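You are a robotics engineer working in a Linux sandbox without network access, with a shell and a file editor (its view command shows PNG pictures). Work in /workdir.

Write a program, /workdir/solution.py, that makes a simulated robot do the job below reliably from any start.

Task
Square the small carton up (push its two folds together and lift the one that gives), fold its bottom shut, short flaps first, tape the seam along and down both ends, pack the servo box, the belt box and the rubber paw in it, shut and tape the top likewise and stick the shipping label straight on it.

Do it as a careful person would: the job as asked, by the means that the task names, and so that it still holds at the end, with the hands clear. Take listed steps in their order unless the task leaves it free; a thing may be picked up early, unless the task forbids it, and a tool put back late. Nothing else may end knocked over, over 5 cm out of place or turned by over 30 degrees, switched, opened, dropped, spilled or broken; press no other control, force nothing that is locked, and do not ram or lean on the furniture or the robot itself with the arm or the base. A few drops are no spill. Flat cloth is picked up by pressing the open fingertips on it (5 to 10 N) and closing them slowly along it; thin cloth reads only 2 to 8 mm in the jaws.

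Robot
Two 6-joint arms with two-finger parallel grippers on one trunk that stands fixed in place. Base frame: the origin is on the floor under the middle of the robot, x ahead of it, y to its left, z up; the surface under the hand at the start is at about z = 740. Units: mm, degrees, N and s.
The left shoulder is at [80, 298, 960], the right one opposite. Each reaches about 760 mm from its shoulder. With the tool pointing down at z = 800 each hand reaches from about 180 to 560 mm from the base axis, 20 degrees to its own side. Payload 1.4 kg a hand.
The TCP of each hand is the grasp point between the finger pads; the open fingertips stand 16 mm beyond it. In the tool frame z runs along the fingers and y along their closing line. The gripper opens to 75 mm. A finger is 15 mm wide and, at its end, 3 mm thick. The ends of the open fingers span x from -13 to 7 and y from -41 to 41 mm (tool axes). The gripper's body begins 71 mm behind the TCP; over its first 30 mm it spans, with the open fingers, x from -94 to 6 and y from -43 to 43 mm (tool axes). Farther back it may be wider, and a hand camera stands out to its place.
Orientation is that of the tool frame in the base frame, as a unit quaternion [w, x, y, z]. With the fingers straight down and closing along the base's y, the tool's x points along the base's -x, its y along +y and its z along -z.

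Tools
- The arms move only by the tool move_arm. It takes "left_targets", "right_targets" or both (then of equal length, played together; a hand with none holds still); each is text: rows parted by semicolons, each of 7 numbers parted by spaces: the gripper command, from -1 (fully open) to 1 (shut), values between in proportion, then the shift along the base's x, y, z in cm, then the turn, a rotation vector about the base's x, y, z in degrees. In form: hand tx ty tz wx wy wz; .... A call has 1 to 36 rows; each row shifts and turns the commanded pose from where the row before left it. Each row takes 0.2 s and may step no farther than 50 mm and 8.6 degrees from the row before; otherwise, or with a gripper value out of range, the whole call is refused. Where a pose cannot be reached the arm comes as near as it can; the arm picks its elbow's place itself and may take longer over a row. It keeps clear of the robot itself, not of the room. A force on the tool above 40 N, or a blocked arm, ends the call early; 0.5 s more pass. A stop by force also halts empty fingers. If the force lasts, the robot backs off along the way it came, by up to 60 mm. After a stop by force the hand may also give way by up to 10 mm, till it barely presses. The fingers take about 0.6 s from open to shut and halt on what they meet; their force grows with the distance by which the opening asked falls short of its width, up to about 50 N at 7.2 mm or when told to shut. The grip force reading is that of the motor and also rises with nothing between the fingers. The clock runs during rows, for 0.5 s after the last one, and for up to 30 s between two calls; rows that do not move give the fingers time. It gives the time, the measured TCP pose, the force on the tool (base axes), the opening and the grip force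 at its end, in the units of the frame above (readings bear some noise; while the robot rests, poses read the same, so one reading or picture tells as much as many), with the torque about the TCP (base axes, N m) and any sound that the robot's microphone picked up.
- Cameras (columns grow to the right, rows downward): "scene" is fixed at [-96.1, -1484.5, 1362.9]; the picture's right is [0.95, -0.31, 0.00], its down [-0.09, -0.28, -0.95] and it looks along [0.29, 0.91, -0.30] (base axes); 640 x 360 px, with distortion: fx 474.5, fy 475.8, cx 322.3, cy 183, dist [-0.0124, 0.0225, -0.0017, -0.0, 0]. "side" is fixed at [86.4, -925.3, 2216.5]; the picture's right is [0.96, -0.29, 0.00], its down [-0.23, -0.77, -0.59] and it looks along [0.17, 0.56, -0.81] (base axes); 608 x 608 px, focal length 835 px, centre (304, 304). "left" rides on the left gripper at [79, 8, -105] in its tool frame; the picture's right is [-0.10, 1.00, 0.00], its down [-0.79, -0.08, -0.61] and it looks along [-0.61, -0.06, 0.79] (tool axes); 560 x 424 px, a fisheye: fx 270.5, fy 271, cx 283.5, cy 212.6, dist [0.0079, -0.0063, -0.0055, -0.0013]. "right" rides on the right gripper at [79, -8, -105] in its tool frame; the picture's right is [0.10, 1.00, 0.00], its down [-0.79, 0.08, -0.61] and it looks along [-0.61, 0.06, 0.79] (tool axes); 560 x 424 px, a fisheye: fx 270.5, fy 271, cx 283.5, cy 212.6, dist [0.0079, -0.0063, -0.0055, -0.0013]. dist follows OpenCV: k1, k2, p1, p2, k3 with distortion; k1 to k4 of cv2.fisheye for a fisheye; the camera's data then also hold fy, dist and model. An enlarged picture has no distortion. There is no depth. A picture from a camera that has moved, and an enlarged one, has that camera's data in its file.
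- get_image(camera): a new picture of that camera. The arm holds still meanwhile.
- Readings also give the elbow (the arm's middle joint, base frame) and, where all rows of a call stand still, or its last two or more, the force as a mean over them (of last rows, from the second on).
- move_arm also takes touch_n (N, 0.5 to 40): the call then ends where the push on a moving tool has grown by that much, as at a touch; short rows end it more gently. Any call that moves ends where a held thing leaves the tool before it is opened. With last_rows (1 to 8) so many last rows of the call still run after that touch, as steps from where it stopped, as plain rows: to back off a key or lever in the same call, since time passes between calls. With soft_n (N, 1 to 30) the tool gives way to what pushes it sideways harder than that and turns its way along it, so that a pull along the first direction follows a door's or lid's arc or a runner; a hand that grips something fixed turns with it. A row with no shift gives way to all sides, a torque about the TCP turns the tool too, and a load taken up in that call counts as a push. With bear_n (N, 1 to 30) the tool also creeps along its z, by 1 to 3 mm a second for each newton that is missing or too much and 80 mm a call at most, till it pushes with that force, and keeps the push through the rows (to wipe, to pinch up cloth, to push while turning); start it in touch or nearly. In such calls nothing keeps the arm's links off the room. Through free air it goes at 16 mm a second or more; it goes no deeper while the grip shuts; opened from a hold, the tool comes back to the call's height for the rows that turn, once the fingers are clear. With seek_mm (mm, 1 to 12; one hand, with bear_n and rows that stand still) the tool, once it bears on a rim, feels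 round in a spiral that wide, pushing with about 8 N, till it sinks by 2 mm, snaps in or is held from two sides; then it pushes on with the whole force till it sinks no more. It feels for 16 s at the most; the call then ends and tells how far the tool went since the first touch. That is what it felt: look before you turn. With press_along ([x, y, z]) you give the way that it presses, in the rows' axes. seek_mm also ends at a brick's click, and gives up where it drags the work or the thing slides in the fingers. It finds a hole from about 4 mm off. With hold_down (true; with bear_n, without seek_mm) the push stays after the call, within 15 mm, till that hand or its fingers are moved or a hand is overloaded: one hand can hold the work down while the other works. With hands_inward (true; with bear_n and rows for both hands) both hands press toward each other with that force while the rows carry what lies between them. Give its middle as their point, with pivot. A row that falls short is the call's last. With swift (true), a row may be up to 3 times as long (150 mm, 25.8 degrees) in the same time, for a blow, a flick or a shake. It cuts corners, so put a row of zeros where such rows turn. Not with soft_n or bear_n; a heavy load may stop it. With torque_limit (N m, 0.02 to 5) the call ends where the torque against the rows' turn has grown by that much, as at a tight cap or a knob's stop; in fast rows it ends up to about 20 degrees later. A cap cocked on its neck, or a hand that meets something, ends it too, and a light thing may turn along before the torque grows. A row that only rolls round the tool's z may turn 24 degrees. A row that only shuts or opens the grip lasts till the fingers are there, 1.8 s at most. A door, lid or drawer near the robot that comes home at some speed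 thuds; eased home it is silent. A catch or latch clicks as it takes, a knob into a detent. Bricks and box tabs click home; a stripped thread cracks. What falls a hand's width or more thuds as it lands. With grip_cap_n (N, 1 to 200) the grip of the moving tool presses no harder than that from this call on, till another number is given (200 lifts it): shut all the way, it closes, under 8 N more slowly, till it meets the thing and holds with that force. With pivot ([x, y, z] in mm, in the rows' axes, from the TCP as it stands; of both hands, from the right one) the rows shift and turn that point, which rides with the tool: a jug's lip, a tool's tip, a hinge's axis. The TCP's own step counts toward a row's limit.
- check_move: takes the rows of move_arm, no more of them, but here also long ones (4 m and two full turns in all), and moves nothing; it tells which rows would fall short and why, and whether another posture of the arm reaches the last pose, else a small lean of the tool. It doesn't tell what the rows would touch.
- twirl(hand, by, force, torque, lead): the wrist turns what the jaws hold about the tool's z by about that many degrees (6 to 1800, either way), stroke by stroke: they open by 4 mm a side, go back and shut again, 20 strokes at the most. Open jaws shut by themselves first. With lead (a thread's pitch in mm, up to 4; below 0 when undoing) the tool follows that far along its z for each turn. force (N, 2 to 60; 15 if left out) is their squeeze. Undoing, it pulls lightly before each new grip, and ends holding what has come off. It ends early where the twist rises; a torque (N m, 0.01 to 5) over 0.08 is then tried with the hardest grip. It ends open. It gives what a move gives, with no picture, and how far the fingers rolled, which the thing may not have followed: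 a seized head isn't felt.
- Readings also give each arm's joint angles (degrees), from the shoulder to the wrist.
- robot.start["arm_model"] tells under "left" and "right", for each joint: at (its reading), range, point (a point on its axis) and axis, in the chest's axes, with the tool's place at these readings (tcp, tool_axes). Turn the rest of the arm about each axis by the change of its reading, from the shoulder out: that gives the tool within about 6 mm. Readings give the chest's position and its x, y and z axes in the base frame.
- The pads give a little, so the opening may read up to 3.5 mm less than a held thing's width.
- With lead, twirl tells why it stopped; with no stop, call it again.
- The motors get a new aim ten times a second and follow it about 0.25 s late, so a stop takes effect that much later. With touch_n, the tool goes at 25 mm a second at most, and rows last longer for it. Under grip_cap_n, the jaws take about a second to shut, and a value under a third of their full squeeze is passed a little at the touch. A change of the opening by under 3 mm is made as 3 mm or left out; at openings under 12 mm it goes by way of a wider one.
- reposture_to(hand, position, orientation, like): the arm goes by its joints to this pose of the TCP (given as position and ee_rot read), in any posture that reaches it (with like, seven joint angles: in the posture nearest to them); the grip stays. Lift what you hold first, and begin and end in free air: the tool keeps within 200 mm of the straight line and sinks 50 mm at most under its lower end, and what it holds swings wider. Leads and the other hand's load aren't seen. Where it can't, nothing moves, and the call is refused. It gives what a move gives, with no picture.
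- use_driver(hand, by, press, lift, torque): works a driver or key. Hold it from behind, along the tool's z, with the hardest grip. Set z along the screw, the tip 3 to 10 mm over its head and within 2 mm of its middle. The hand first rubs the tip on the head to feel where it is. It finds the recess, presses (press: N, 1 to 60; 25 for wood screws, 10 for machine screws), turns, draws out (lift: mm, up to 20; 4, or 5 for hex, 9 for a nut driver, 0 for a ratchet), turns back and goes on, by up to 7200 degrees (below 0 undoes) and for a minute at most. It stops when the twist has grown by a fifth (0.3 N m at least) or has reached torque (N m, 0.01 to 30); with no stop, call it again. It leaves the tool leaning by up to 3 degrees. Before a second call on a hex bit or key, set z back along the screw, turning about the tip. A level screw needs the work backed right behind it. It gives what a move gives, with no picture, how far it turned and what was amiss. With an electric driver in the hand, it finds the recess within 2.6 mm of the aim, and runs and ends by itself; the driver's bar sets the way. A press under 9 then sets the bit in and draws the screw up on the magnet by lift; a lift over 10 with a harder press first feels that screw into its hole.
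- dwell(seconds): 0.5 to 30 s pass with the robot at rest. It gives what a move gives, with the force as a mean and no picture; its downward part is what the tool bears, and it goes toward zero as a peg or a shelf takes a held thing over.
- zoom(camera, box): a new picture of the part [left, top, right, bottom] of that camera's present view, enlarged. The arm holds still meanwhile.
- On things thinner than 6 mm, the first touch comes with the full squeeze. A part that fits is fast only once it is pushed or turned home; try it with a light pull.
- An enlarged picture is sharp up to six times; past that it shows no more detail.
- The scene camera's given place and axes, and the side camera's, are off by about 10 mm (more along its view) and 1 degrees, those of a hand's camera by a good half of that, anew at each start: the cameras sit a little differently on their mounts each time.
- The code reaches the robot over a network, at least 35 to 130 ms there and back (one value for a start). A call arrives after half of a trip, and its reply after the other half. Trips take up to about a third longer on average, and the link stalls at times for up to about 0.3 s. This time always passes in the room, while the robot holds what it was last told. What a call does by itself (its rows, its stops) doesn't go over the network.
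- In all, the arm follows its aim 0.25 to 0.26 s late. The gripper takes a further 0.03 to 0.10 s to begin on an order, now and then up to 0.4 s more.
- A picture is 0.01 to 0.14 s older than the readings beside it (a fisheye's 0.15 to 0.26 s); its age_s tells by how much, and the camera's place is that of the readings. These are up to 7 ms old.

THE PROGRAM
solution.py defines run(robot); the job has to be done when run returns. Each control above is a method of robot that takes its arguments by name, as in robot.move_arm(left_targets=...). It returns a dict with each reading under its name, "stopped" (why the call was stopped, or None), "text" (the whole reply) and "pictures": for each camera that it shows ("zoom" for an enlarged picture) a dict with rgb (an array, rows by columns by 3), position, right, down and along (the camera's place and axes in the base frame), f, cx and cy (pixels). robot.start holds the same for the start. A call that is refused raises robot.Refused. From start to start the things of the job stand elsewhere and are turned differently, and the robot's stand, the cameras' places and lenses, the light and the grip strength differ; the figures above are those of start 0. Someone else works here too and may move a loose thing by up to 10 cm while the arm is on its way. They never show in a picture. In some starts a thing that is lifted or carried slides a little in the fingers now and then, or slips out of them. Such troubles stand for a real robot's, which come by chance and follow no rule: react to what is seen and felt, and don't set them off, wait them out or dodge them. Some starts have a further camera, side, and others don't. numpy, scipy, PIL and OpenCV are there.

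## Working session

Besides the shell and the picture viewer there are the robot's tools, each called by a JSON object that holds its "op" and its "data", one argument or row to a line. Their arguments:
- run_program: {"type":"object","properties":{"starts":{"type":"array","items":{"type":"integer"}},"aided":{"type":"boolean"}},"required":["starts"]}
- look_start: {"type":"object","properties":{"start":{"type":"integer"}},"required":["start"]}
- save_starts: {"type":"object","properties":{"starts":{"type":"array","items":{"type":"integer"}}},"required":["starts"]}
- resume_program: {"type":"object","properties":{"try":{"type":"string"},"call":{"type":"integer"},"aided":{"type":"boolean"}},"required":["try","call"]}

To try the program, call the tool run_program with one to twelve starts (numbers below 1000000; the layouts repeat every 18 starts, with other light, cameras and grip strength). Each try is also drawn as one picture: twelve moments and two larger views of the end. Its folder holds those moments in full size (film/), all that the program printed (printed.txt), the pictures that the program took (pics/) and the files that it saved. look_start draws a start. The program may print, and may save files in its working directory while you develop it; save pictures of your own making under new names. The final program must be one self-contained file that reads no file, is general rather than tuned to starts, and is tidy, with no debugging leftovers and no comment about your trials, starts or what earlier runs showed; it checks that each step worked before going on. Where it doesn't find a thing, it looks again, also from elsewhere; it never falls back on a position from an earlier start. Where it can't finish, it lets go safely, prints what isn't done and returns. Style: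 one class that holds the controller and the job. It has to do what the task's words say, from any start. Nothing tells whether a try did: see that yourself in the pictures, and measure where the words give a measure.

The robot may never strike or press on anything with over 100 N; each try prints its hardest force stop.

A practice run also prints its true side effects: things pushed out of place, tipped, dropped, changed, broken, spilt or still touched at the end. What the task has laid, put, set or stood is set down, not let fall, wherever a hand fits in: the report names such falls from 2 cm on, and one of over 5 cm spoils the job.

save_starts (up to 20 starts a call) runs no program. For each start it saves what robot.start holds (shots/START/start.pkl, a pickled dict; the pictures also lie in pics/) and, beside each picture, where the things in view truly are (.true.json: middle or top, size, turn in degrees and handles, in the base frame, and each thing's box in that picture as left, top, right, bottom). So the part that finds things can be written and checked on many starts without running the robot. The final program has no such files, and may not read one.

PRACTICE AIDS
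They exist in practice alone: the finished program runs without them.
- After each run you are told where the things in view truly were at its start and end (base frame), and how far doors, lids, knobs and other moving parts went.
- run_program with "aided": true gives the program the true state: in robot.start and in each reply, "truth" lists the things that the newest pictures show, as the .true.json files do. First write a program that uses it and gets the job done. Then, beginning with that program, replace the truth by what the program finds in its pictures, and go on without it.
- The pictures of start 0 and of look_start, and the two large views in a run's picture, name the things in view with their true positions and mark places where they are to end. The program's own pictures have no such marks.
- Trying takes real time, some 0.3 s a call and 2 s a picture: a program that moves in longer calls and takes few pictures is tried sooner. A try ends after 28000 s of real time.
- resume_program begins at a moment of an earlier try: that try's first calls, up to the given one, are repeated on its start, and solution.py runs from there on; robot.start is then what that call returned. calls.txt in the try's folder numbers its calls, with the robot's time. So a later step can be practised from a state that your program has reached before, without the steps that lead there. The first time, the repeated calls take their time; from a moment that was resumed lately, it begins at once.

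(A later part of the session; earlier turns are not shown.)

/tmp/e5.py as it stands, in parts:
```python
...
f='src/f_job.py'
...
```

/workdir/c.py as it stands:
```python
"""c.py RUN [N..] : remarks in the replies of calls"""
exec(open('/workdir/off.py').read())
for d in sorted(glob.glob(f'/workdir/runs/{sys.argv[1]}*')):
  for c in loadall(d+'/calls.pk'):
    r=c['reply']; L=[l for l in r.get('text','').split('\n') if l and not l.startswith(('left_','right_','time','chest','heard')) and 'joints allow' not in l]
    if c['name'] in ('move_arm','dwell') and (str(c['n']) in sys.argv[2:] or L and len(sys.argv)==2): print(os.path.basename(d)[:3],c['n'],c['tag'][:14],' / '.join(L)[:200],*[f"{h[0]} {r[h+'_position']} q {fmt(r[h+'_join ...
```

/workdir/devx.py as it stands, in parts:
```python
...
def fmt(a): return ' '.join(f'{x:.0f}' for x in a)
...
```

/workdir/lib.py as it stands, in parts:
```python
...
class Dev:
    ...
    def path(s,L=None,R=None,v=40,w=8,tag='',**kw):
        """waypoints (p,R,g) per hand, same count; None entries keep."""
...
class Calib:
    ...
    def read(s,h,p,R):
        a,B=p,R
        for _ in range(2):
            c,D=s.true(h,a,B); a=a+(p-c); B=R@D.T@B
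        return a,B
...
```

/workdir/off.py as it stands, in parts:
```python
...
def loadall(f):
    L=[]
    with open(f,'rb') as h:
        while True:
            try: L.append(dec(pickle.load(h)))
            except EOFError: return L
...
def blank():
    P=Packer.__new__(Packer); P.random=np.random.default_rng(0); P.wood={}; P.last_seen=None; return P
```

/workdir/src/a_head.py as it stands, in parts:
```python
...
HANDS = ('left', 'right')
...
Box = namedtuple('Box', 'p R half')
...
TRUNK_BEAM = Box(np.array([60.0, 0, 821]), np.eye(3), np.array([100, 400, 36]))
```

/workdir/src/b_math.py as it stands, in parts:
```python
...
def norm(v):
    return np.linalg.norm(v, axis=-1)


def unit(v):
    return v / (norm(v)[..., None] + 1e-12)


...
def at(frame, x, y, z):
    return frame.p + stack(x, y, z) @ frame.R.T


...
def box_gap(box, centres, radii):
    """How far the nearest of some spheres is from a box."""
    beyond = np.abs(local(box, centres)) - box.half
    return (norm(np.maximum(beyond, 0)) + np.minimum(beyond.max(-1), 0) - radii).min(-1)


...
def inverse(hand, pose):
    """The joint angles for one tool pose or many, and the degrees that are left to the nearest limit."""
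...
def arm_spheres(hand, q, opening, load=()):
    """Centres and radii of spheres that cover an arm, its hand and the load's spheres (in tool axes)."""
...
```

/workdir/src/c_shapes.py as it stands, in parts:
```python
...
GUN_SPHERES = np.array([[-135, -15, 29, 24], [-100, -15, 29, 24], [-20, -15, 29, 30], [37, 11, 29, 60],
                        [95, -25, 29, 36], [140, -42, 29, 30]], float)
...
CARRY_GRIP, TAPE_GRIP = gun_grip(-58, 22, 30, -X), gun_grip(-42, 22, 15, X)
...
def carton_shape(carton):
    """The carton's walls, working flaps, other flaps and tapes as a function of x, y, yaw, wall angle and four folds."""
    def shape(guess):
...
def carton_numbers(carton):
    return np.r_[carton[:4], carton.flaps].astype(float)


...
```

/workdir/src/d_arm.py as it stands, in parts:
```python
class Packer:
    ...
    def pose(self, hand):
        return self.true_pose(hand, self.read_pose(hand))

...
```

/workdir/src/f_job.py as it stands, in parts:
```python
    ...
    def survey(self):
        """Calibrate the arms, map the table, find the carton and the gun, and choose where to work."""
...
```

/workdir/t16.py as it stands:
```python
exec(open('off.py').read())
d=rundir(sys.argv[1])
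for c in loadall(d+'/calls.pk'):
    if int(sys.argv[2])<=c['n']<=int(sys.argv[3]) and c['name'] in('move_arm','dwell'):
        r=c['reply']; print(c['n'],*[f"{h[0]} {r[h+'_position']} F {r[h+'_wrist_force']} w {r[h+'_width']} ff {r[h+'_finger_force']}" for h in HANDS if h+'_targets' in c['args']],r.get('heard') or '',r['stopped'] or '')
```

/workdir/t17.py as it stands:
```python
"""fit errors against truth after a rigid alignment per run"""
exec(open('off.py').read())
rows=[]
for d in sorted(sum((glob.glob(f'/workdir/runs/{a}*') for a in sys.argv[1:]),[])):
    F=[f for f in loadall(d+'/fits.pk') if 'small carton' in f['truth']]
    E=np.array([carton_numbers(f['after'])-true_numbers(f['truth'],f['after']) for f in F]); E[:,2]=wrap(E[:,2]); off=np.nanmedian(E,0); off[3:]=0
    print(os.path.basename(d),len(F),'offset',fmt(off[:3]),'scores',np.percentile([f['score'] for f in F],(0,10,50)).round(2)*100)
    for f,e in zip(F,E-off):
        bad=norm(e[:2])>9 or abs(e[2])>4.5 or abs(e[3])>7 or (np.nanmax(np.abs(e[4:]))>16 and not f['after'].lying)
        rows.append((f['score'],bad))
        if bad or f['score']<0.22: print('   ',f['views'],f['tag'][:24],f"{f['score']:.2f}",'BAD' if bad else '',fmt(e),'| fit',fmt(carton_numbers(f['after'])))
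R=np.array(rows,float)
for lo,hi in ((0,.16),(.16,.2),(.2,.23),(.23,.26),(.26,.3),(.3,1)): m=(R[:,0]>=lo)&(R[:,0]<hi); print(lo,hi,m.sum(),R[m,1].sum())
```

```bash
cd /workdir; python3 c.py 068 | grep -v "stops so far: [0-9]*\(, the hardest at [0-9]* N\)*$" | cut -c1-170; python3 c.py 067 | cut -c1-170; grep "^5[3-6]" runs/068_start29/notes.txt | cut -c1-200; python3 c.py 068_start29 558 559 560 474 475; ls runs/068_start29/*.jpg
```

```text
068 882 stick the labe stops so far: 1, the hardest at 40 N / stopped in row 1 (left hand): the force on the tool passed its limit at 40 N (the readings are from after th
068 558 pack the servo the left forearm leant on something, up to 5 N
068 345 tape the botto stopped in row 6 (right hand): the held thing left the tool; the commanded pose is now the measured one
068 839 tape the top stops so far: 1 / stopped in row 2 (left hand): the arm was blocked (hand on something outside); the commanded pose is now the measured one
068 970 tape the top stops so far: 2 / stopped in row 3 (left hand): the arm was blocked; the commanded pose is now the measured one
068 559 tape the botto the left forearm leant on something, up to 7 N
068 560 tape the botto right hand out of reach, approached as far as the arm can: row 6 (row 6: the arm would meet the other arm; short by 4.0 mm and 0.0 degrees) / the l
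068 561 tape the botto the left forearm leant on something, up to 7 N
068 563 tape the botto right hand out of reach, approached as far as the arm can: row 4 (row 4: the arm would meet the other arm; short by 25.0 mm and 4.0 degrees) / the 
068 564 tape the botto right hand out of reach, approached as far as the arm can: row 1 (row 1: the arm would meet the other arm; short by 22.0 mm and 3.0 degrees) / the 
068 565 tape the botto right hand out of reach, approached as far as the arm can: row 1 (row 1: the arm would meet the other arm; short by 22.0 mm and 4.0 degrees) / the 
068 567 tape the botto the left forearm leant on something, up to 6 N
068 568 tape the botto the left forearm leant on something, up to 6 N
068 570 tape the botto right hand out of reach, approached as far as the arm can: row 24 (row 24: the arm is stretched; short by 12.0 mm and 2.0 degrees)
068 500 tape the botto the left forearm leant on something, up to 6 N
068 501 tape the botto the left forearm leant on something, up to 9 N
068 502 tape the botto the left forearm leant on something, up to 9 N
068 503 tape the botto the left forearm leant on something, up to 8 N
068 425 pack the servo the left forearm leant on something, up to 6 N
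068 426 pack the servo the left forearm leant on something, up to 6 N
068 427 pack the servo the left forearm leant on something, up to 6 N
068 452 pack the servo the left forearm leant on something, up to 6 N
068 453 pack the servo the left forearm leant on something, up to 5 N
068 478 pack the servo the left forearm leant on something, up to 6 N
068 479 pack the servo the left forearm leant on something, up to 6 N
068 480 pack the servo the left forearm leant on something, up to 4 N
068 755 stick the labe stops so far: 1 / stopped in row 1 (left hand): the arm was blocked (hand on something outside); the commanded pose is now the measured one
067 352 tape the botto stops so far: 1, the hardest at 40 N / stopped in row 1 (right hand): the force on the tool passed its limit at 40 N (the readings are from after t
067 353 tape the botto stops so far: 1, the hardest at 40 N
067 354 tape the botto stops so far: 1, the hardest at 40 N
067 355 tape the botto stops so far: 1, the hardest at 40 N
067 356 tape the botto stops so far: 1, the hardest at 40 N
067 357 tape the botto stops so far: 1, the hardest at 40 N
067 360 tape the botto stops so far: 1, the hardest at 40 N
067 361 tape the botto stops so far: 1, the hardest at 40 N
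067 362 tape the botto stops so far: 1, the hardest at 40 N
067 363 tape the botto stops so far: 1, the hardest at 40 N
067 364 tape the botto stops so far: 1, the hardest at 40 N
067 365 tape the botto stops so far: 1, the hardest at 40 N
067 366 tape the botto stops so far: 1, the hardest at 40 N
067 367 tape the botto stops so far: 1, the hardest at 40 N
067 368 tape the botto stops so far: 1, the hardest at 40 N
067 369 tape the botto stops so far: 1, the hardest at 40 N
067 370 tape the botto stops so far: 1, the hardest at 40 N
067 372 tape the botto stops so far: 1, the hardest at 40 N
067 374 tape the botto stops so far: 1, the hardest at 40 N
067 375 tape the botto stops so far: 1, the hardest at 40 N
067 376 tape the botto stops so far: 1, the hardest at 40 N
067 377 tape the botto stops so far: 1, the hardest at 40 N
067 378 tape the botto stops so far: 1, the hardest at 40 N
067 379 tape the botto stops so far: 1, the hardest at 40 N
067 380 tape the botto stops so far: 1, the hardest at 40 N
067 382 tape the botto stops so far: 1, the hardest at 40 N
067 383 tape the botto stops so far: 1, the hardest at 40 N
067 384 tape the botto stops so far: 1, the hardest at 40 N
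067 385 tape the botto stops so far: 1, the hardest at 40 N
067 386 tape the botto stops so far: 1, the hardest at 40 N
067 387 tape the botto stops so far: 1, the hardest at 40 N
067 388 tape the botto stops so far: 1, the hardest at 40 N
067 389 tape the botto stops so far: 1, the hardest at 40 N
067 390 tape the botto stops so far: 1, the hardest at 40 N
067 391 tape the botto stops so far: 1, the hardest at 40 N
067 392 tape the botto stops so far: 1, the hardest at 40 N
067 393 tape the botto stops so far: 1, the hardest at 40 N
067 394 tape the botto stops so far: 1, the hardest at 40 N
067 395 tape the botto stops so far: 1, the hardest at 40 N
067 396 tape the botto stops so far: 1, the hardest at 40 N
067 397 tape the botto stops so far: 1, the hardest at 40 N
067 398 tape the botto stops so far: 1, the hardest at 40 N
067 399 tape the botto stops so far: 1, the hardest at 40 N
067 400 tape the botto stops so far: 1, the hardest at 40 N
067 401 tape the botto stops so far: 1, the hardest at 40 N
067 402 tape the botto stops so far: 1, the hardest at 40 N
067 403 tape the botto stops so far: 1, the hardest at 40 N
067 404 tape the botto stops so far: 1, the hardest at 40 N
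067 405 tape the botto stops so far: 1, the hardest at 40 N
067 406 tape the botto stops so far: 1, the hardest at 40 N
067 407 tape the botto the left upper arm leant on something, up to 5 N / stops so far: 1, the hardest at 40 N
067 408 tape the botto the left upper arm leant on something, up to 7 N / stops so far: 1, the hardest at 40 N
067 409 tape the botto the left upper arm leant on something, up to 4 N / stops so far: 1, the hardest at 40 N
067 410 tape the botto stops so far: 1, the hardest at 40 N
067 411 tape the botto stops so far: 1, the hardest at 40 N
067 412 tape the botto stops so far: 1, the hardest at 40 N
067 413 tape the botto stops so far: 1, the hardest at 40 N
067 414 tape the botto stops so far: 1, the hardest at 40 N
067 415 tape the botto stops so far: 1, the hardest at 40 N
067 416 tape the botto stops so far: 1, the hardest at 40 N
067 417 tape the botto stops so far: 1, the hardest at 40 N
067 418 tape the botto stops so far: 1, the hardest at 40 N
067 419 tape the botto stops so far: 1, the hardest at 40 N
067 420 tape the botto stops so far: 1, the hardest at 40 N
067 421 tape the botto stops so far: 1, the hardest at 40 N
067 422 tape the botto stops so far: 1, the hardest at 40 N
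067 423 tape the botto stops so far: 1, the hardest at 40 N
067 424 tape the botto stops so far: 1, the hardest at 40 N
067 425 tape the botto stops so far: 1, the hardest at 40 N
067 426 tape the botto stops so far: 1, the hardest at 40 N
067 427 tape the botto stops so far: 1, the hardest at 40 N
067 428 tape the botto stops so far: 1, the hardest at 40 N
067 432 tip the carton stops so far: 1, the hardest at 40 N
067 433 tip the carton stops so far: 1, the hardest at 40 N
067 434 tip the carton stops so far: 1, the hardest at 40 N
067 435 tip the carton stops so far: 1, the hardest at 40 N
067 436 tip the carton stops so far: 1, the hardest at 40 N
067 437 tip the carton stops so far: 1, the hardest at 40 N
067 438 tip the carton stops so far: 1, the hardest at 40 N
067 439 tip the carton stops so far: 1, the hardest at 40 N
067 440 tip the carton stops so far: 1, the hardest at 40 N
067 441 tip the carton stops so far: 1, the hardest at 40 N
067 442 tip the carton stops so far: 1, the hardest at 40 N
067 443 tip the carton stops so far: 1, the hardest at 40 N
067 444 tip the carton stops so far: 1, the hardest at 40 N
067 445 tip the carton stops so far: 1, the hardest at 40 N
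067 446 tip the carton stops so far: 1, the hardest at 40 N
067 449 tip the carton stops so far: 1, the hardest at 40 N
067 450 tip the carton stops so far: 1, the hardest at 40 N
067 451 tip the carton stops so far: 1, the hardest at 40 N
067 452 tip the carton stops so far: 1, the hardest at 40 N
067 453 tip the carton stops so far: 1, the hardest at 40 N
067 454 tip the carton stops so far: 1, the hardest at 40 N
067 455 tip the carton stops so far: 1, the hardest at 40 N
067 456 tip the carton stops so far: 1, the hardest at 40 N
067 457 tip the carton stops so far: 1, the hardest at 40 N
067 458 tip the carton stops so far: 1, the hardest at 40 N
067 459 tip the carton stops so far: 1, the hardest at 40 N
067 460 tip the carton stops so far: 1, the hardest at 40 N
067 461 tip the carton stops so far: 1, the hardest at 40 N
067 462 tip the carton stops so far: 1, the hardest at 40 N
067 463 tip the carton stops so far: 1, the hardest at 40 N
067 464 tip the carton stops so far: 1, the hardest at 40 N
067 465 tip the carton stops so far: 1, the hardest at 40 N
067 466 tip the carton stops so far: 1, the hardest at 40 N
067 470 stand it on it stops so far: 1, the hardest at 40 N
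067 471 stand it on it stops so far: 1, the hardest at 40 N
067 472 stand it on it stops so far: 1, the hardest at 40 N
067 473 stand it on it stops so far: 1, the hardest at 40 N
067 474 stand it on it stops so far: 1, the hardest at 40 N
067 475 stand it on it stops so far: 1, the hardest at 40 N
067 476 stand it on it stops so far: 1, the hardest at 40 N
067 477 stand it on it stops so far: 1, the hardest at 40 N
067 478 stand it on it stops so far: 1, the hardest at 40 N
067 479 stand it on it stops so far: 1, the hardest at 40 N
067 480 stand it on it stops so far: 1, the hardest at 40 N
067 481 stand it on it stops so far: 1, the hardest at 40 N
067 485 turn it for pa stops so far: 1, the hardest at 40 N
067 486 turn it for pa stops so far: 1, the hardest at 40 N
067 487 turn it for pa stops so far: 1, the hardest at 40 N
067 488 turn it for pa stops so far: 1, the hardest at 40 N
067 489 turn it for pa stops so far: 1, the hardest at 40 N
067 490 turn it for pa stops so far: 1, the hardest at 40 N
067 491 turn it for pa stops so far: 1, the hardest at 40 N
067 492 turn it for pa stops so far: 1, the hardest at 40 N
067 493 turn it for pa stops so far: 1, the hardest at 40 N
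067 494 turn it for pa stops so far: 1, the hardest at 40 N
067 498 pack the servo stops so far: 1, the hardest at 40 N
067 499 pack the servo stops so far: 1, the hardest at 40 N
067 501 pack the servo stops so far: 1, the hardest at 40 N
067 502 pack the servo stops so far: 1, the hardest at 40 N
067 503 pack the servo stops so far: 1, the hardest at 40 N
067 505 pack the servo stops so far: 1, the hardest at 40 N
067 506 pack the servo stops so far: 1, the hardest at 40 N
067 507 pack the servo stops so far: 1, the hardest at 40 N
067 508 pack the servo stops so far: 1, the hardest at 40 N
067 509 pack the servo stops so far: 1, the hardest at 40 N
067 510 pack the servo stops so far: 1, the hardest at 40 N
067 511 pack the servo stops so far: 1, the hardest at 40 N
067 512 pack the servo stops so far: 1, the hardest at 40 N
067 513 pack the servo stops so far: 1, the hardest at 40 N
067 514 pack the servo stops so far: 1, the hardest at 40 N
067 515 pack the servo stops so far: 1, the hardest at 40 N
067 516 pack the servo stops so far: 1, the hardest at 40 N
067 517 pack the servo stops so far: 1, the hardest at 40 N
067 518 pack the servo stops so far: 1, the hardest at 40 N
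067 520 pack the servo stops so far: 1, the hardest at 40 N
067 521 pack the servo stops so far: 1, the hardest at 40 N
067 524 pack the servo stops so far: 1, the hardest at 40 N
067 525 pack the servo stops so far: 1, the hardest at 40 N
067 527 pack the servo stops so far: 1, the hardest at 40 N
067 528 pack the servo stops so far: 1, the hardest at 40 N
067 529 pack the servo stops so far: 1, the hardest at 40 N
067 531 pack the servo stops so far: 1, the hardest at 40 N
067 532 pack the servo stops so far: 1, the hardest at 40 N
067 533 pack the servo stops so far: 1, the hardest at 40 N
067 534 pack the servo stops so far: 1, the hardest at 40 N
067 535 pack the servo stops so far: 1, the hardest at 40 N
067 536 pack the servo stops so far: 1, the hardest at 40 N
067 537 pack the servo stops so far: 1, the hardest at 40 N
067 538 pack the servo stops so far: 1, the hardest at 40 N
067 539 pack the servo stops so far: 1, the hardest at 40 N
067 540 pack the servo stops so far: 1, the hardest at 40 N
067 541 pack the servo stops so far: 1, the hardest at 40 N
067 542 pack the servo stops so far: 1, the hardest at 40 N
067 543 pack the servo stops so far: 1, the hardest at 40 N
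067 545 pack the servo stops so far: 1, the hardest at 40 N
067 546 pack the servo stops so far: 1, the hardest at 40 N
067 549 pack the servo stops so far: 1, the hardest at 40 N
067 550 pack the servo stops so far: 1, the hardest at 40 N
067 552 pack the servo stops so far: 1, the hardest at 40 N
067 553 pack the servo stops so far: 1, the hardest at 40 N
067 555 pack the servo stops so far: 1, the hardest at 40 N
067 556 pack the servo stops so far: 1, the hardest at 40 N
067 557 pack the servo stops so far: 1, the hardest at 40 N
067 558 pack the servo stops so far: 1, the hardest at 40 N
067 559 pack the servo stops so far: 1, the hardest at 40 N
067 560 pack the servo stops so far: 1, the hardest at 40 N
067 561 pack the servo stops so far: 1, the hardest at 40 N
067 562 pack the servo stops so far: 1, the hardest at 40 N
067 563 pack the servo stops so far: 1, the hardest at 40 N
067 564 pack the servo stops so far: 1, the hardest at 40 N
067 565 pack the servo stops so far: 1, the hardest at 40 N
067 566 pack the servo stops so far: 1, the hardest at 40 N
067 567 pack the servo stops so far: 1, the hardest at 40 N
067 568 pack the servo stops so far: 1, the hardest at 40 N
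067 570 pack the servo stops so far: 1, the hardest at 40 N
067 571 pack the servo stops so far: 1, the hardest at 40 N
067 575 turn the carto stops so far: 1, the hardest at 40 N
067 576 turn the carto stops so far: 1, the hardest at 40 N
067 577 turn the carto stops so far: 1, the hardest at 40 N
067 578 turn the carto stops so far: 1, the hardest at 40 N
067 579 turn the carto stops so far: 1, the hardest at 40 N
067 580 turn the carto stops so far: 1, the hardest at 40 N
067 581 turn the carto stops so far: 1, the hardest at 40 N
067 582 turn the carto stops so far: 1, the hardest at 40 N
067 583 turn the carto stops so far: 1, the hardest at 40 N
067 584 turn the carto stops so far: 1, the hardest at 40 N
067 585 turn the carto stops so far: 1, the hardest at 40 N
067 586 turn the carto stops so far: 1, the hardest at 40 N
< truncated lines 228-258 >
...short stops so far: 1, the hardest at 40 N
067 623 fold the short stops so far: 1, the hardest at 40 N
067 624 fold the short stops so far: 1, the hardest at 40 N
067 625 fold the short stops so far: 1, the hardest at 40 N
067 626 fold the short stops so far: 1, the hardest at 40 N
067 627 fold the short stops so far: 1, the hardest at 40 N
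067 628 fold the short stops so far: 1, the hardest at 40 N
067 629 fold the short stops so far: 1, the hardest at 40 N
067 630 fold the short stops so far: 1, the hardest at 40 N
067 631 fold the short stops so far: 1, the hardest at 40 N
067 632 fold the short stops so far: 1, the hardest at 40 N
067 633 fold the short stops so far: 1, the hardest at 40 N
067 634 fold the short stops so far: 1, the hardest at 40 N
067 635 fold the short stops so far: 1, the hardest at 40 N
067 636 fold the short stops so far: 1, the hardest at 40 N
067 637 fold the short stops so far: 1, the hardest at 40 N
067 638 fold the short stops so far: 1, the hardest at 40 N
067 641 fold the short stops so far: 1, the hardest at 40 N
067 642 fold the short stops so far: 1, the hardest at 40 N
067 643 fold the short stops so far: 1, the hardest at 40 N
067 644 fold the short stops so far: 1, the hardest at 40 N
067 645 fold the short stops so far: 1, the hardest at 40 N
067 646 fold the short stops so far: 1, the hardest at 40 N
067 647 fold the short stops so far: 1, the hardest at 40 N
067 648 fold the short stops so far: 1, the hardest at 40 N
067 649 fold the short stops so far: 1, the hardest at 40 N
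067 650 fold the short stops so far: 1, the hardest at 40 N
067 651 fold the short stops so far: 1, the hardest at 40 N
067 652 fold the short stops so far: 1, the hardest at 40 N
067 653 fold the short stops so far: 1, the hardest at 40 N
067 654 fold the short stops so far: 1, the hardest at 40 N
067 655 fold the short stops so far: 1, the hardest at 40 N
067 656 fold the short stops so far: 1, the hardest at 40 N
067 657 fold the short stops so far: 1, the hardest at 40 N
067 658 fold the short stops so far: 1, the hardest at 40 N
067 659 fold the short stops so far: 1, the hardest at 40 N
067 660 fold the short stops so far: 1, the hardest at 40 N
067 661 fold the short stops so far: 1, the hardest at 40 N
067 665 fold the long  stops so far: 1, the hardest at 40 N
067 666 fold the long  stops so far: 1, the hardest at 40 N
067 667 fold the long  stops so far: 1, the hardest at 40 N
067 668 fold the long  stops so far: 1, the hardest at 40 N
067 669 fold the long  stops so far: 1, the hardest at 40 N
067 670 fold the long  stops so far: 1, the hardest at 40 N
067 671 fold the long  stops so far: 1, the hardest at 40 N
067 672 fold the long  stops so far: 1, the hardest at 40 N
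067 673 fold the long  stops so far: 1, the hardest at 40 N
067 674 fold the long  stops so far: 1, the hardest at 40 N
067 675 fold the long  stops so far: 1, the hardest at 40 N
067 676 fold the long  stops so far: 1, the hardest at 40 N
067 677 fold the long  stops so far: 1, the hardest at 40 N
067 678 fold the long  stops so far: 1, the hardest at 40 N
067 679 fold the long  stops so far: 1, the hardest at 40 N
067 680 fold the long  stops so far: 1, the hardest at 40 N
067 681 fold the long  stops so far: 1, the hardest at 40 N
067 682 fold the long  stops so far: 1, the hardest at 40 N
067 683 fold the long  stops so far: 1, the hardest at 40 N
067 686 fold the long  stops so far: 1, the hardest at 40 N
067 687 fold the long  stops so far: 1, the hardest at 40 N
067 688 fold the long  stops so far: 1, the hardest at 40 N
067 689 fold the long  stops so far: 1, the hardest at 40 N
067 690 fold the long  stops so far: 1, the hardest at 40 N
067 691 fold the long  stops so far: 1, the hardest at 40 N
067 692 fold the long  stops so far: 1, the hardest at 40 N
067 693 fold the long  stops so far: 1, the hardest at 40 N
067 694 fold the long  stops so far: 1, the hardest at 40 N
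067 695 fold the long  stops so far: 1, the hardest at 40 N
067 696 fold the long  stops so far: 1, the hardest at 40 N
067 697 fold the long  stops so far: 1, the hardest at 40 N
067 698 fold the long  stops so far: 1, the hardest at 40 N
067 699 fold the long  stops so far: 1, the hardest at 40 N
067 700 fold the long  stops so far: 1, the hardest at 40 N
067 701 fold the long  stops so far: 1, the hardest at 40 N
067 702 fold the long  stops so far: 1, the hardest at 40 N
067 706 tape the top stops so far: 1, the hardest at 40 N
067 707 tape the top stops so far: 1, the hardest at 40 N
067 708 tape the top stops so far: 1, the hardest at 40 N
067 709 tape the top stops so far: 1, the hardest at 40 N
067 710 tape the top stops so far: 1, the hardest at 40 N
067 711 tape the top stops so far: 1, the hardest at 40 N
067 712 tape the top stops so far: 1, the hardest at 40 N
067 713 tape the top stops so far: 1, the hardest at 40 N
067 714 tape the top stops so far: 1, the hardest at 40 N
067 716 tape the top stops so far: 1, the hardest at 40 N
067 718 tape the top stops so far: 1, the hardest at 40 N
067 719 tape the top stops so far: 1, the hardest at 40 N
067 720 tape the top stops so far: 1, the hardest at 40 N
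067 721 tape the top stops so far: 1, the hardest at 40 N
067 722 tape the top stops so far: 1, the hardest at 40 N
067 723 tape the top stops so far: 1, the hardest at 40 N
067 724 tape the top stops so far: 1, the hardest at 40 N
067 725 tape the top stops so far: 1, the hardest at 40 N
067 726 tape the top stops so far: 1, the hardest at 40 N / stopped in row 11 (right hand): the held thing left the tool; the commanded pose is now the measured one
067 727 tape the top stops so far: 1, the hardest at 40 N
067 728 tape the top stops so far: 1, the hardest at 40 N
067 729 tape the top stops so far: 1, the hardest at 40 N
067 730 tape the top stops so far: 1, the hardest at 40 N
067 731 tape the top stops so far: 1, the hardest at 40 N
067 734 tape the top stops so far: 1, the hardest at 40 N
067 735 tape the top stops so far: 1, the hardest at 40 N
067 736 tape the top stops so far: 1, the hardest at 40 N
067 737 tape the top stops so far: 1, the hardest at 40 N
067 738 tape the top stops so far: 1, the hardest at 40 N
067 739 tape the top stops so far: 1, the hardest at 40 N
067 740 tape the top stops so far: 1, the hardest at 40 N
067 741 tape the top stops so far: 1, the hardest at 40 N
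067 742 tape the top stops so far: 1, the hardest at 40 N
067 743 tape the top stops so far: 1, the hardest at 40 N
067 745 tape the top stops so far: 1, the hardest at 40 N
067 747 tape the top stops so far: 1, the hardest at 40 N
067 749 tape the top stops so far: 1, the hardest at 40 N
067 751 tape the top stops so far: 1, the hardest at 40 N
067 752 tape the top stops so far: 1, the hardest at 40 N
067 753 tape the top stops so far: 1, the hardest at 40 N
067 754 tape the top stops so far: 1, the hardest at 40 N
067 755 tape the top stops so far: 1, the hardest at 40 N
067 756 tape the top stops so far: 1, the hardest at 40 N
067 757 tape the top stops so far: 1, the hardest at 40 N
067 758 tape the top stops so far: 1, the hardest at 40 N
067 760 tape the top stops so far: 1, the hardest at 40 N
067 761 tape the top stops so far: 1, the hardest at 40 N
067 762 tape the top stops so far: 1, the hardest at 40 N
067 763 tape the top stops so far: 1, the hardest at 40 N
067 764 tape the top stops so far: 1, the hardest at 40 N
067 765 tape the top stops so far: 1, the hardest at 40 N
067 766 tape the top stops so far: 1, the hardest at 40 N
067 767 tape the top stops so far: 1, the hardest at 40 N
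067 768 tape the top stops so far: 1, the hardest at 40 N
067 769 tape the top stops so far: 1, the hardest at 40 N
067 770 tape the top stops so far: 1, the hardest at 40 N
067 771 tape the top stops so far: 1, the hardest at 40 N
067 772 tape the top stops so far: 1, the hardest at 40 N
067 773 tape the top stops so far: 1, the hardest at 40 N
067 774 tape the top stops so far: 1, the hardest at 40 N
067 775 tape the top stops so far: 1, the hardest at 40 N
067 776 tape the top stops so far: 1, the hardest at 40 N
067 777 tape the top stops so far: 1, the hardest at 40 N
067 778 tape the top stops so far: 1, the hardest at 40 N
067 779 tape the top stops so far: 1, the hardest at 40 N
067 780 tape the top stops so far: 1, the hardest at 40 N
067 781 tape the top stops so far: 1, the hardest at 40 N
067 782 tape the top stops so far: 1, the hardest at 40 N
067 783 tape the top stops so far: 1, the hardest at 40 N
067 784 tape the top stops so far: 1, the hardest at 40 N
067 785 tape the top stops so far: 1, the hardest at 40 N
067 786 tape the top stops so far: 1, the hardest at 40 N
067 787 tape the top stops so far: 1, the hardest at 40 N
067 788 tape the top stops so far: 1, the hardest at 40 N
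067 789 tape the top stops so far: 1, the hardest at 40 N
067 790 tape the top stops so far: 1, the hardest at 40 N
067 791 tape the top stops so far: 1, the hardest at 40 N
067 792 tape the top stops so far: 1, the hardest at 40 N
067 793 tape the top stops so far: 1, the hardest at 40 N
067 794 tape the top stops so far: 1, the hardest at 40 N
067 795 tape the top stops so far: 1, the hardest at 40 N
067 796 tape the top stops so far: 1, the hardest at 40 N
067 797 tape the top stops so far: 1, the hardest at 40 N
067 798 tape the top stops so far: 1, the hardest at 40 N
067 799 tape the top stops so far: 1, the hardest at 40 N
067 800 tape the top stops so far: 1, the hardest at 40 N
067 801 tape the top stops so far: 1, the hardest at 40 N
067 802 tape the top stops so far: 1, the hardest at 40 N
067 803 tape the top stops so far: 1, the hardest at 40 N
067 804 tape the top stops so far: 1, the hardest at 40 N
067 805 tape the top stops so far: 1, the hardest at 40 N
067 806 tape the top stops so far: 1, the hardest at 40 N
067 807 tape the top stops so far: 1, the hardest at 40 N
067 808 tape the top stops so far: 1, the hardest at 40 N
067 809 tape the top stops so far: 1, the hardest at 40 N
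067 813 put the tape g stops so far: 1, the hardest at 40 N
067 814 put the tape g stops so far: 1, the hardest at 40 N
067 816 put the tape g stops so far: 1, the hardest at 40 N
067 817 put the tape g stops so far: 1, the hardest at 40 N
067 818 put the tape g stops so far: 1, the hardest at 40 N
067 819 put the tape g stops so far: 1, the hardest at 40 N
067 820 put the tape g stops so far: 1, the hardest at 40 N
067 821 put the tape g stops so far: 1, the hardest at 40 N
067 822 put the tape g stops so far: 1, the hardest at 40 N
067 823 put the tape g stops so far: 1, the hardest at 40 N
067 824 put the tape g stops so far: 1, the hardest at 40 N
067 825 put the tape g stops so far: 1, the hardest at 40 N
067 826 put the tape g stops so far: 1, the hardest at 40 N
067 827 put the tape g stops so far: 1, the hardest at 40 N
067 828 put the tape g stops so far: 1, the hardest at 40 N
067 829 put the tape g stops so far: 1, the hardest at 40 N
067 832 stick the labe stops so far: 1, the hardest at 40 N
067 834 stick the labe stops so far: 1, the hardest at 40 N
067 836 stick the labe stops so far: 1, the hardest at 40 N
067 837 stick the labe stops so far: 1, the hardest at 40 N
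067 838 stick the labe stops so far: 1, the hardest at 40 N
067 839 stick the labe stops so far: 1, the hardest at 40 N
067 840 stick the labe stops so far: 1, the hardest at 40 N
067 841 stick the labe stops so far: 1, the hardest at 40 N
067 842 stick the labe stops so far: 1, the hardest at 40 N
067 843 stick the labe stops so far: 1, the hardest at 40 N
067 844 stick the labe stops so far: 1, the hardest at 40 N
067 845 stick the labe stops so far: 1, the hardest at 40 N
067 846 stick the labe stops so far: 1, the hardest at 40 N
067 847 stick the labe stops so far: 1, the hardest at 40 N
067 848 stick the labe stops so far: 1, the hardest at 40 N
067 849 stick the labe stops so far: 1, the hardest at 40 N
067 850 stick the labe stops so far: 1, the hardest at 40 N
067 851 stick the labe stops so far: 1, the hardest at 40 N
067 852 stick the labe stops so far: 1, the hardest at 40 N
067 853 stick the labe stops so far: 1, the hardest at 40 N
067 854 stick the labe stops so far: 1, the hardest at 40 N
067 855 stick the labe stops so far: 1, the hardest at 40 N
067 856 stick the labe stops so far: 1, the hardest at 40 N
067 857 stick the labe stops so far: 1, the hardest at 40 N
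067 858 stick the labe stops so far: 1, the hardest at 40 N
067 859 stick the labe stops so far: 1, the hardest at 40 N
067 860 stick the labe stops so far: 1, the hardest at 40 N
067 861 stick the labe stops so far: 1, the hardest at 40 N
067 862 stick the labe stops so far: 1, the hardest at 40 N
067 863 stick the labe stops so far: 1, the hardest at 40 N
067 864 stick the labe stops so far: 1, the hardest at 40 N
067 865 stick the labe stops so far: 1, the hardest at 40 N
067 866 stick the labe stops so far: 1, the hardest at 40 N
067 867 stick the labe stops so far: 1, the hardest at 40 N
067 868 stick the labe stops so far: 1, the hardest at 40 N
067 869 stick the labe stops so far: 1, the hardest at 40 N
067 870 stick the labe stops so far: 1, the hardest at 40 N
067 871 stick the labe stops so far: 1, the hardest at 40 N
067 872 stick the labe stops so far: 1, the hardest at 40 N
067 873 stick the labe stops so far: 1, the hardest at 40 N
067 874 stick the labe stops so far: 1, the hardest at 40 N
067 877 stick the labe stops so far: 1, the hardest at 40 N
067 484 pack the servo the left forearm leant on something, up to 5 N
535   in hand [ 3.  -0.  -1.4] [ 0.  -0.4  0. ] False
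560   TROUBLE a move ended early: out of reach ['once', 'run_tape', 'roll']
566 s8 wall 88 b 99 98 91 90 t 0 0 -2 1 [496.0, -107.0, 864.0] -9.0 90
566   TROUBLE a move ended early: out of reach ['once', 'run_tape', 'roll']
068 474 tape the botto  l [426.2, 16.2, 925.1] q 26 43 0 63 63 50 -19 r [231.2, 120.1, 1078.9] q 86 4 0 118 -22 140 -39
068 475 tape the botto  l [426.2, 16.2, 925.1] q 26 43 0 63 63 50 -19 r [231.9, 117.4, 1052.5] q 86 6 0 122 -26 140 -38
068 558 tape the botto  l [442.9, 27.8, 925.5] q 24 48 0 54 70 50 -24 r [278.7, 102.4, 1075.5] q 79 3 0 121 -26 134 -41
068 559 tape the botto the left forearm leant on something, up to 7 N l [444.4, 29.2, 925.2] q 24 48 0 54 69 50 -24 r [277.3, 100.6, 1077.5] q 80 5 0 118 -21 139 -40
068 560 tape the botto right hand out of reach, approached as far as the arm can: row 6 (row 6: the arm would meet the other arm; short by 4.0 mm and 0.0 degrees) / the left forearm leant on something, up to 9 N l [445.6, 30.7, 925.2] q 23 48 0 54 69 50 -24 r [268.9, 106.2, 1076.2] q 82 7 0 115 -20 144 -38
runs/068_start29/047_s0.jpg
runs/068_start29/060_s1.jpg
runs/068_start29/081_s2.jpg
runs/068_start29/107_s3.jpg
runs/068_start29/138_s4.jpg
runs/068_start29/151_s5.jpg
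runs/068_start29/223_s6.jpg
runs/068_start29/262_s7.jpg
runs/068_start29/565_s8.jpg
```

```bash
cd /workdir; sed -i "s/'time','chest','heard'))/'time','chest','heard','stops so far'))/" c.py; cat > t19.py <<'E'
"""gaps of the arms at calls where an arm leant on something"""
exec(open('off.py').read())
for d in sorted(glob.glob(f'/workdir/runs/{sys.argv[1]}*')):
    if not os.path.exists(d+'/survey.pk'): continue
    P=blank(); P.errors=loadall(d+'/survey.pk')[0]['errors']; F=loadall(d+'/fits.pk'); last=-9
    for c in loadall(d+'/calls.pk'):
        r=c['reply']
        if 'leant' in r.get('text','') and c['n']>last+3:
            last=c['n']; P.reading=r; S={h:arm_spheres(h,inverse(h,P.pose(h))[0],r[h+'_width'],np.c_[at(TAPE_GRIP,*GUN_SPHERES[:,:3].T),GUN_SPHERES[:,3]] if h=='right' and 'tape' in c['tag'] else ()) for h in HANDS}
            G=cdist(S['left'][0],S['right'][0])-S['left'][1][:,None]-S['right'][1]; i,j=np.unravel_index(G.argmin(),G.shape)
            car=[f for f in F if f['views'][-1]<c['n']][-1]['after']; sol=carton_shape(car)(carton_numbers(car)); g=[box_gap(Box(p,unit(h.T).T,norm(h.T)),S['left'][0][-17:],S['left'][1][-17:]) for p,h in zip(sol.centres,sol.halves)]
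            print(os.path.basename(d),c['n'],c['tag'][:10],[l for l in r['text'].split('\n') if 'leant' in l][0][4:],f'| arms {G.min():.0f} L{i}/{len(G)} R{j}/{G.shape[1]} carton {min(g):.0f} part {np.argmin(g)} beam {box_gap(TRUNK_BEAM,*S["left"]):.0f} ql {fmt(r["left_joint angles"])} carton {fmt(carton_numbers(car))}')
E
python3 t19.py 06 | cut -c1-250 | head -20
```

```text
067_start0 407 tape the b left upper arm leant on something, up to 5 N | arms 9 L27/40 R23/46 carton 139 part 7 beam 65 ql 24 40 0 69 59 47 -20 carton 425 -66 -39 85 89 89 91 72
067_start5 484 pack the s left forearm leant on something, up to 5 N | arms 220 L22/40 R7/40 carton -7 part 7 beam 65 ql 38 55 0 75 38 76 90 carton 379 -43 -131 92 2 2 2 -1
068_start27 558 pack the s left forearm leant on something, up to 5 N | arms 221 L22/40 R18/40 carton -8 part 7 beam 65 ql 37 56 0 72 42 73 88 carton 384 -45 -132 92 -1 0 1 -1
068_start29 559 tape the b left forearm leant on something, up to 7 N | arms 11 L28/40 R23/46 carton 138 part 7 beam 65 ql 24 48 0 54 69 50 -24 carton 436 -74 -45 89 90 86 67 76
068_start29 563 tape the b left forearm leant on something, up to 8 N | arms 7 L28/40 R23/46 carton 192 part 7 beam 65 ql 20 44 0 49 80 54 -29 carton 436 -74 -45 89 90 86 67 76
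068_start29 567 tape the b left forearm leant on something, up to 6 N | arms 7 L28/40 R23/46 carton 193 part 7 beam 65 ql 20 44 0 49 80 54 -30 carton 436 -74 -45 89 90 86 67 76
068_start30 500 tape the b left forearm leant on something, up to 6 N | arms 17 L28/40 R23/46 carton 138 part 7 beam 65 ql 23 43 0 63 62 46 -18 carton 444 -59 -39 85 89 92 88 76
068_start31 425 pack the s left forearm leant on something, up to 6 N | arms 225 L22/40 R18/40 carton 1 part 7 beam 65 ql 36 59 0 63 64 74 86 carton 389 -55 -135 92 -1 2 1 3
068_start31 452 pack the s left forearm leant on something, up to 6 N | arms 220 L22/40 R18/40 carton -11 part 7 beam 65 ql 36 60 0 63 51 73 87 carton 387 -52 -133 92 0 1 2 -1
068_start31 478 pack the s left forearm leant on something, up to 6 N | arms 223 L39/40 R12/40 carton 0 part 7 beam 65 ql 41 64 0 52 75 108 92 carton 391 -54 -134 91 0 2 3 -0
```

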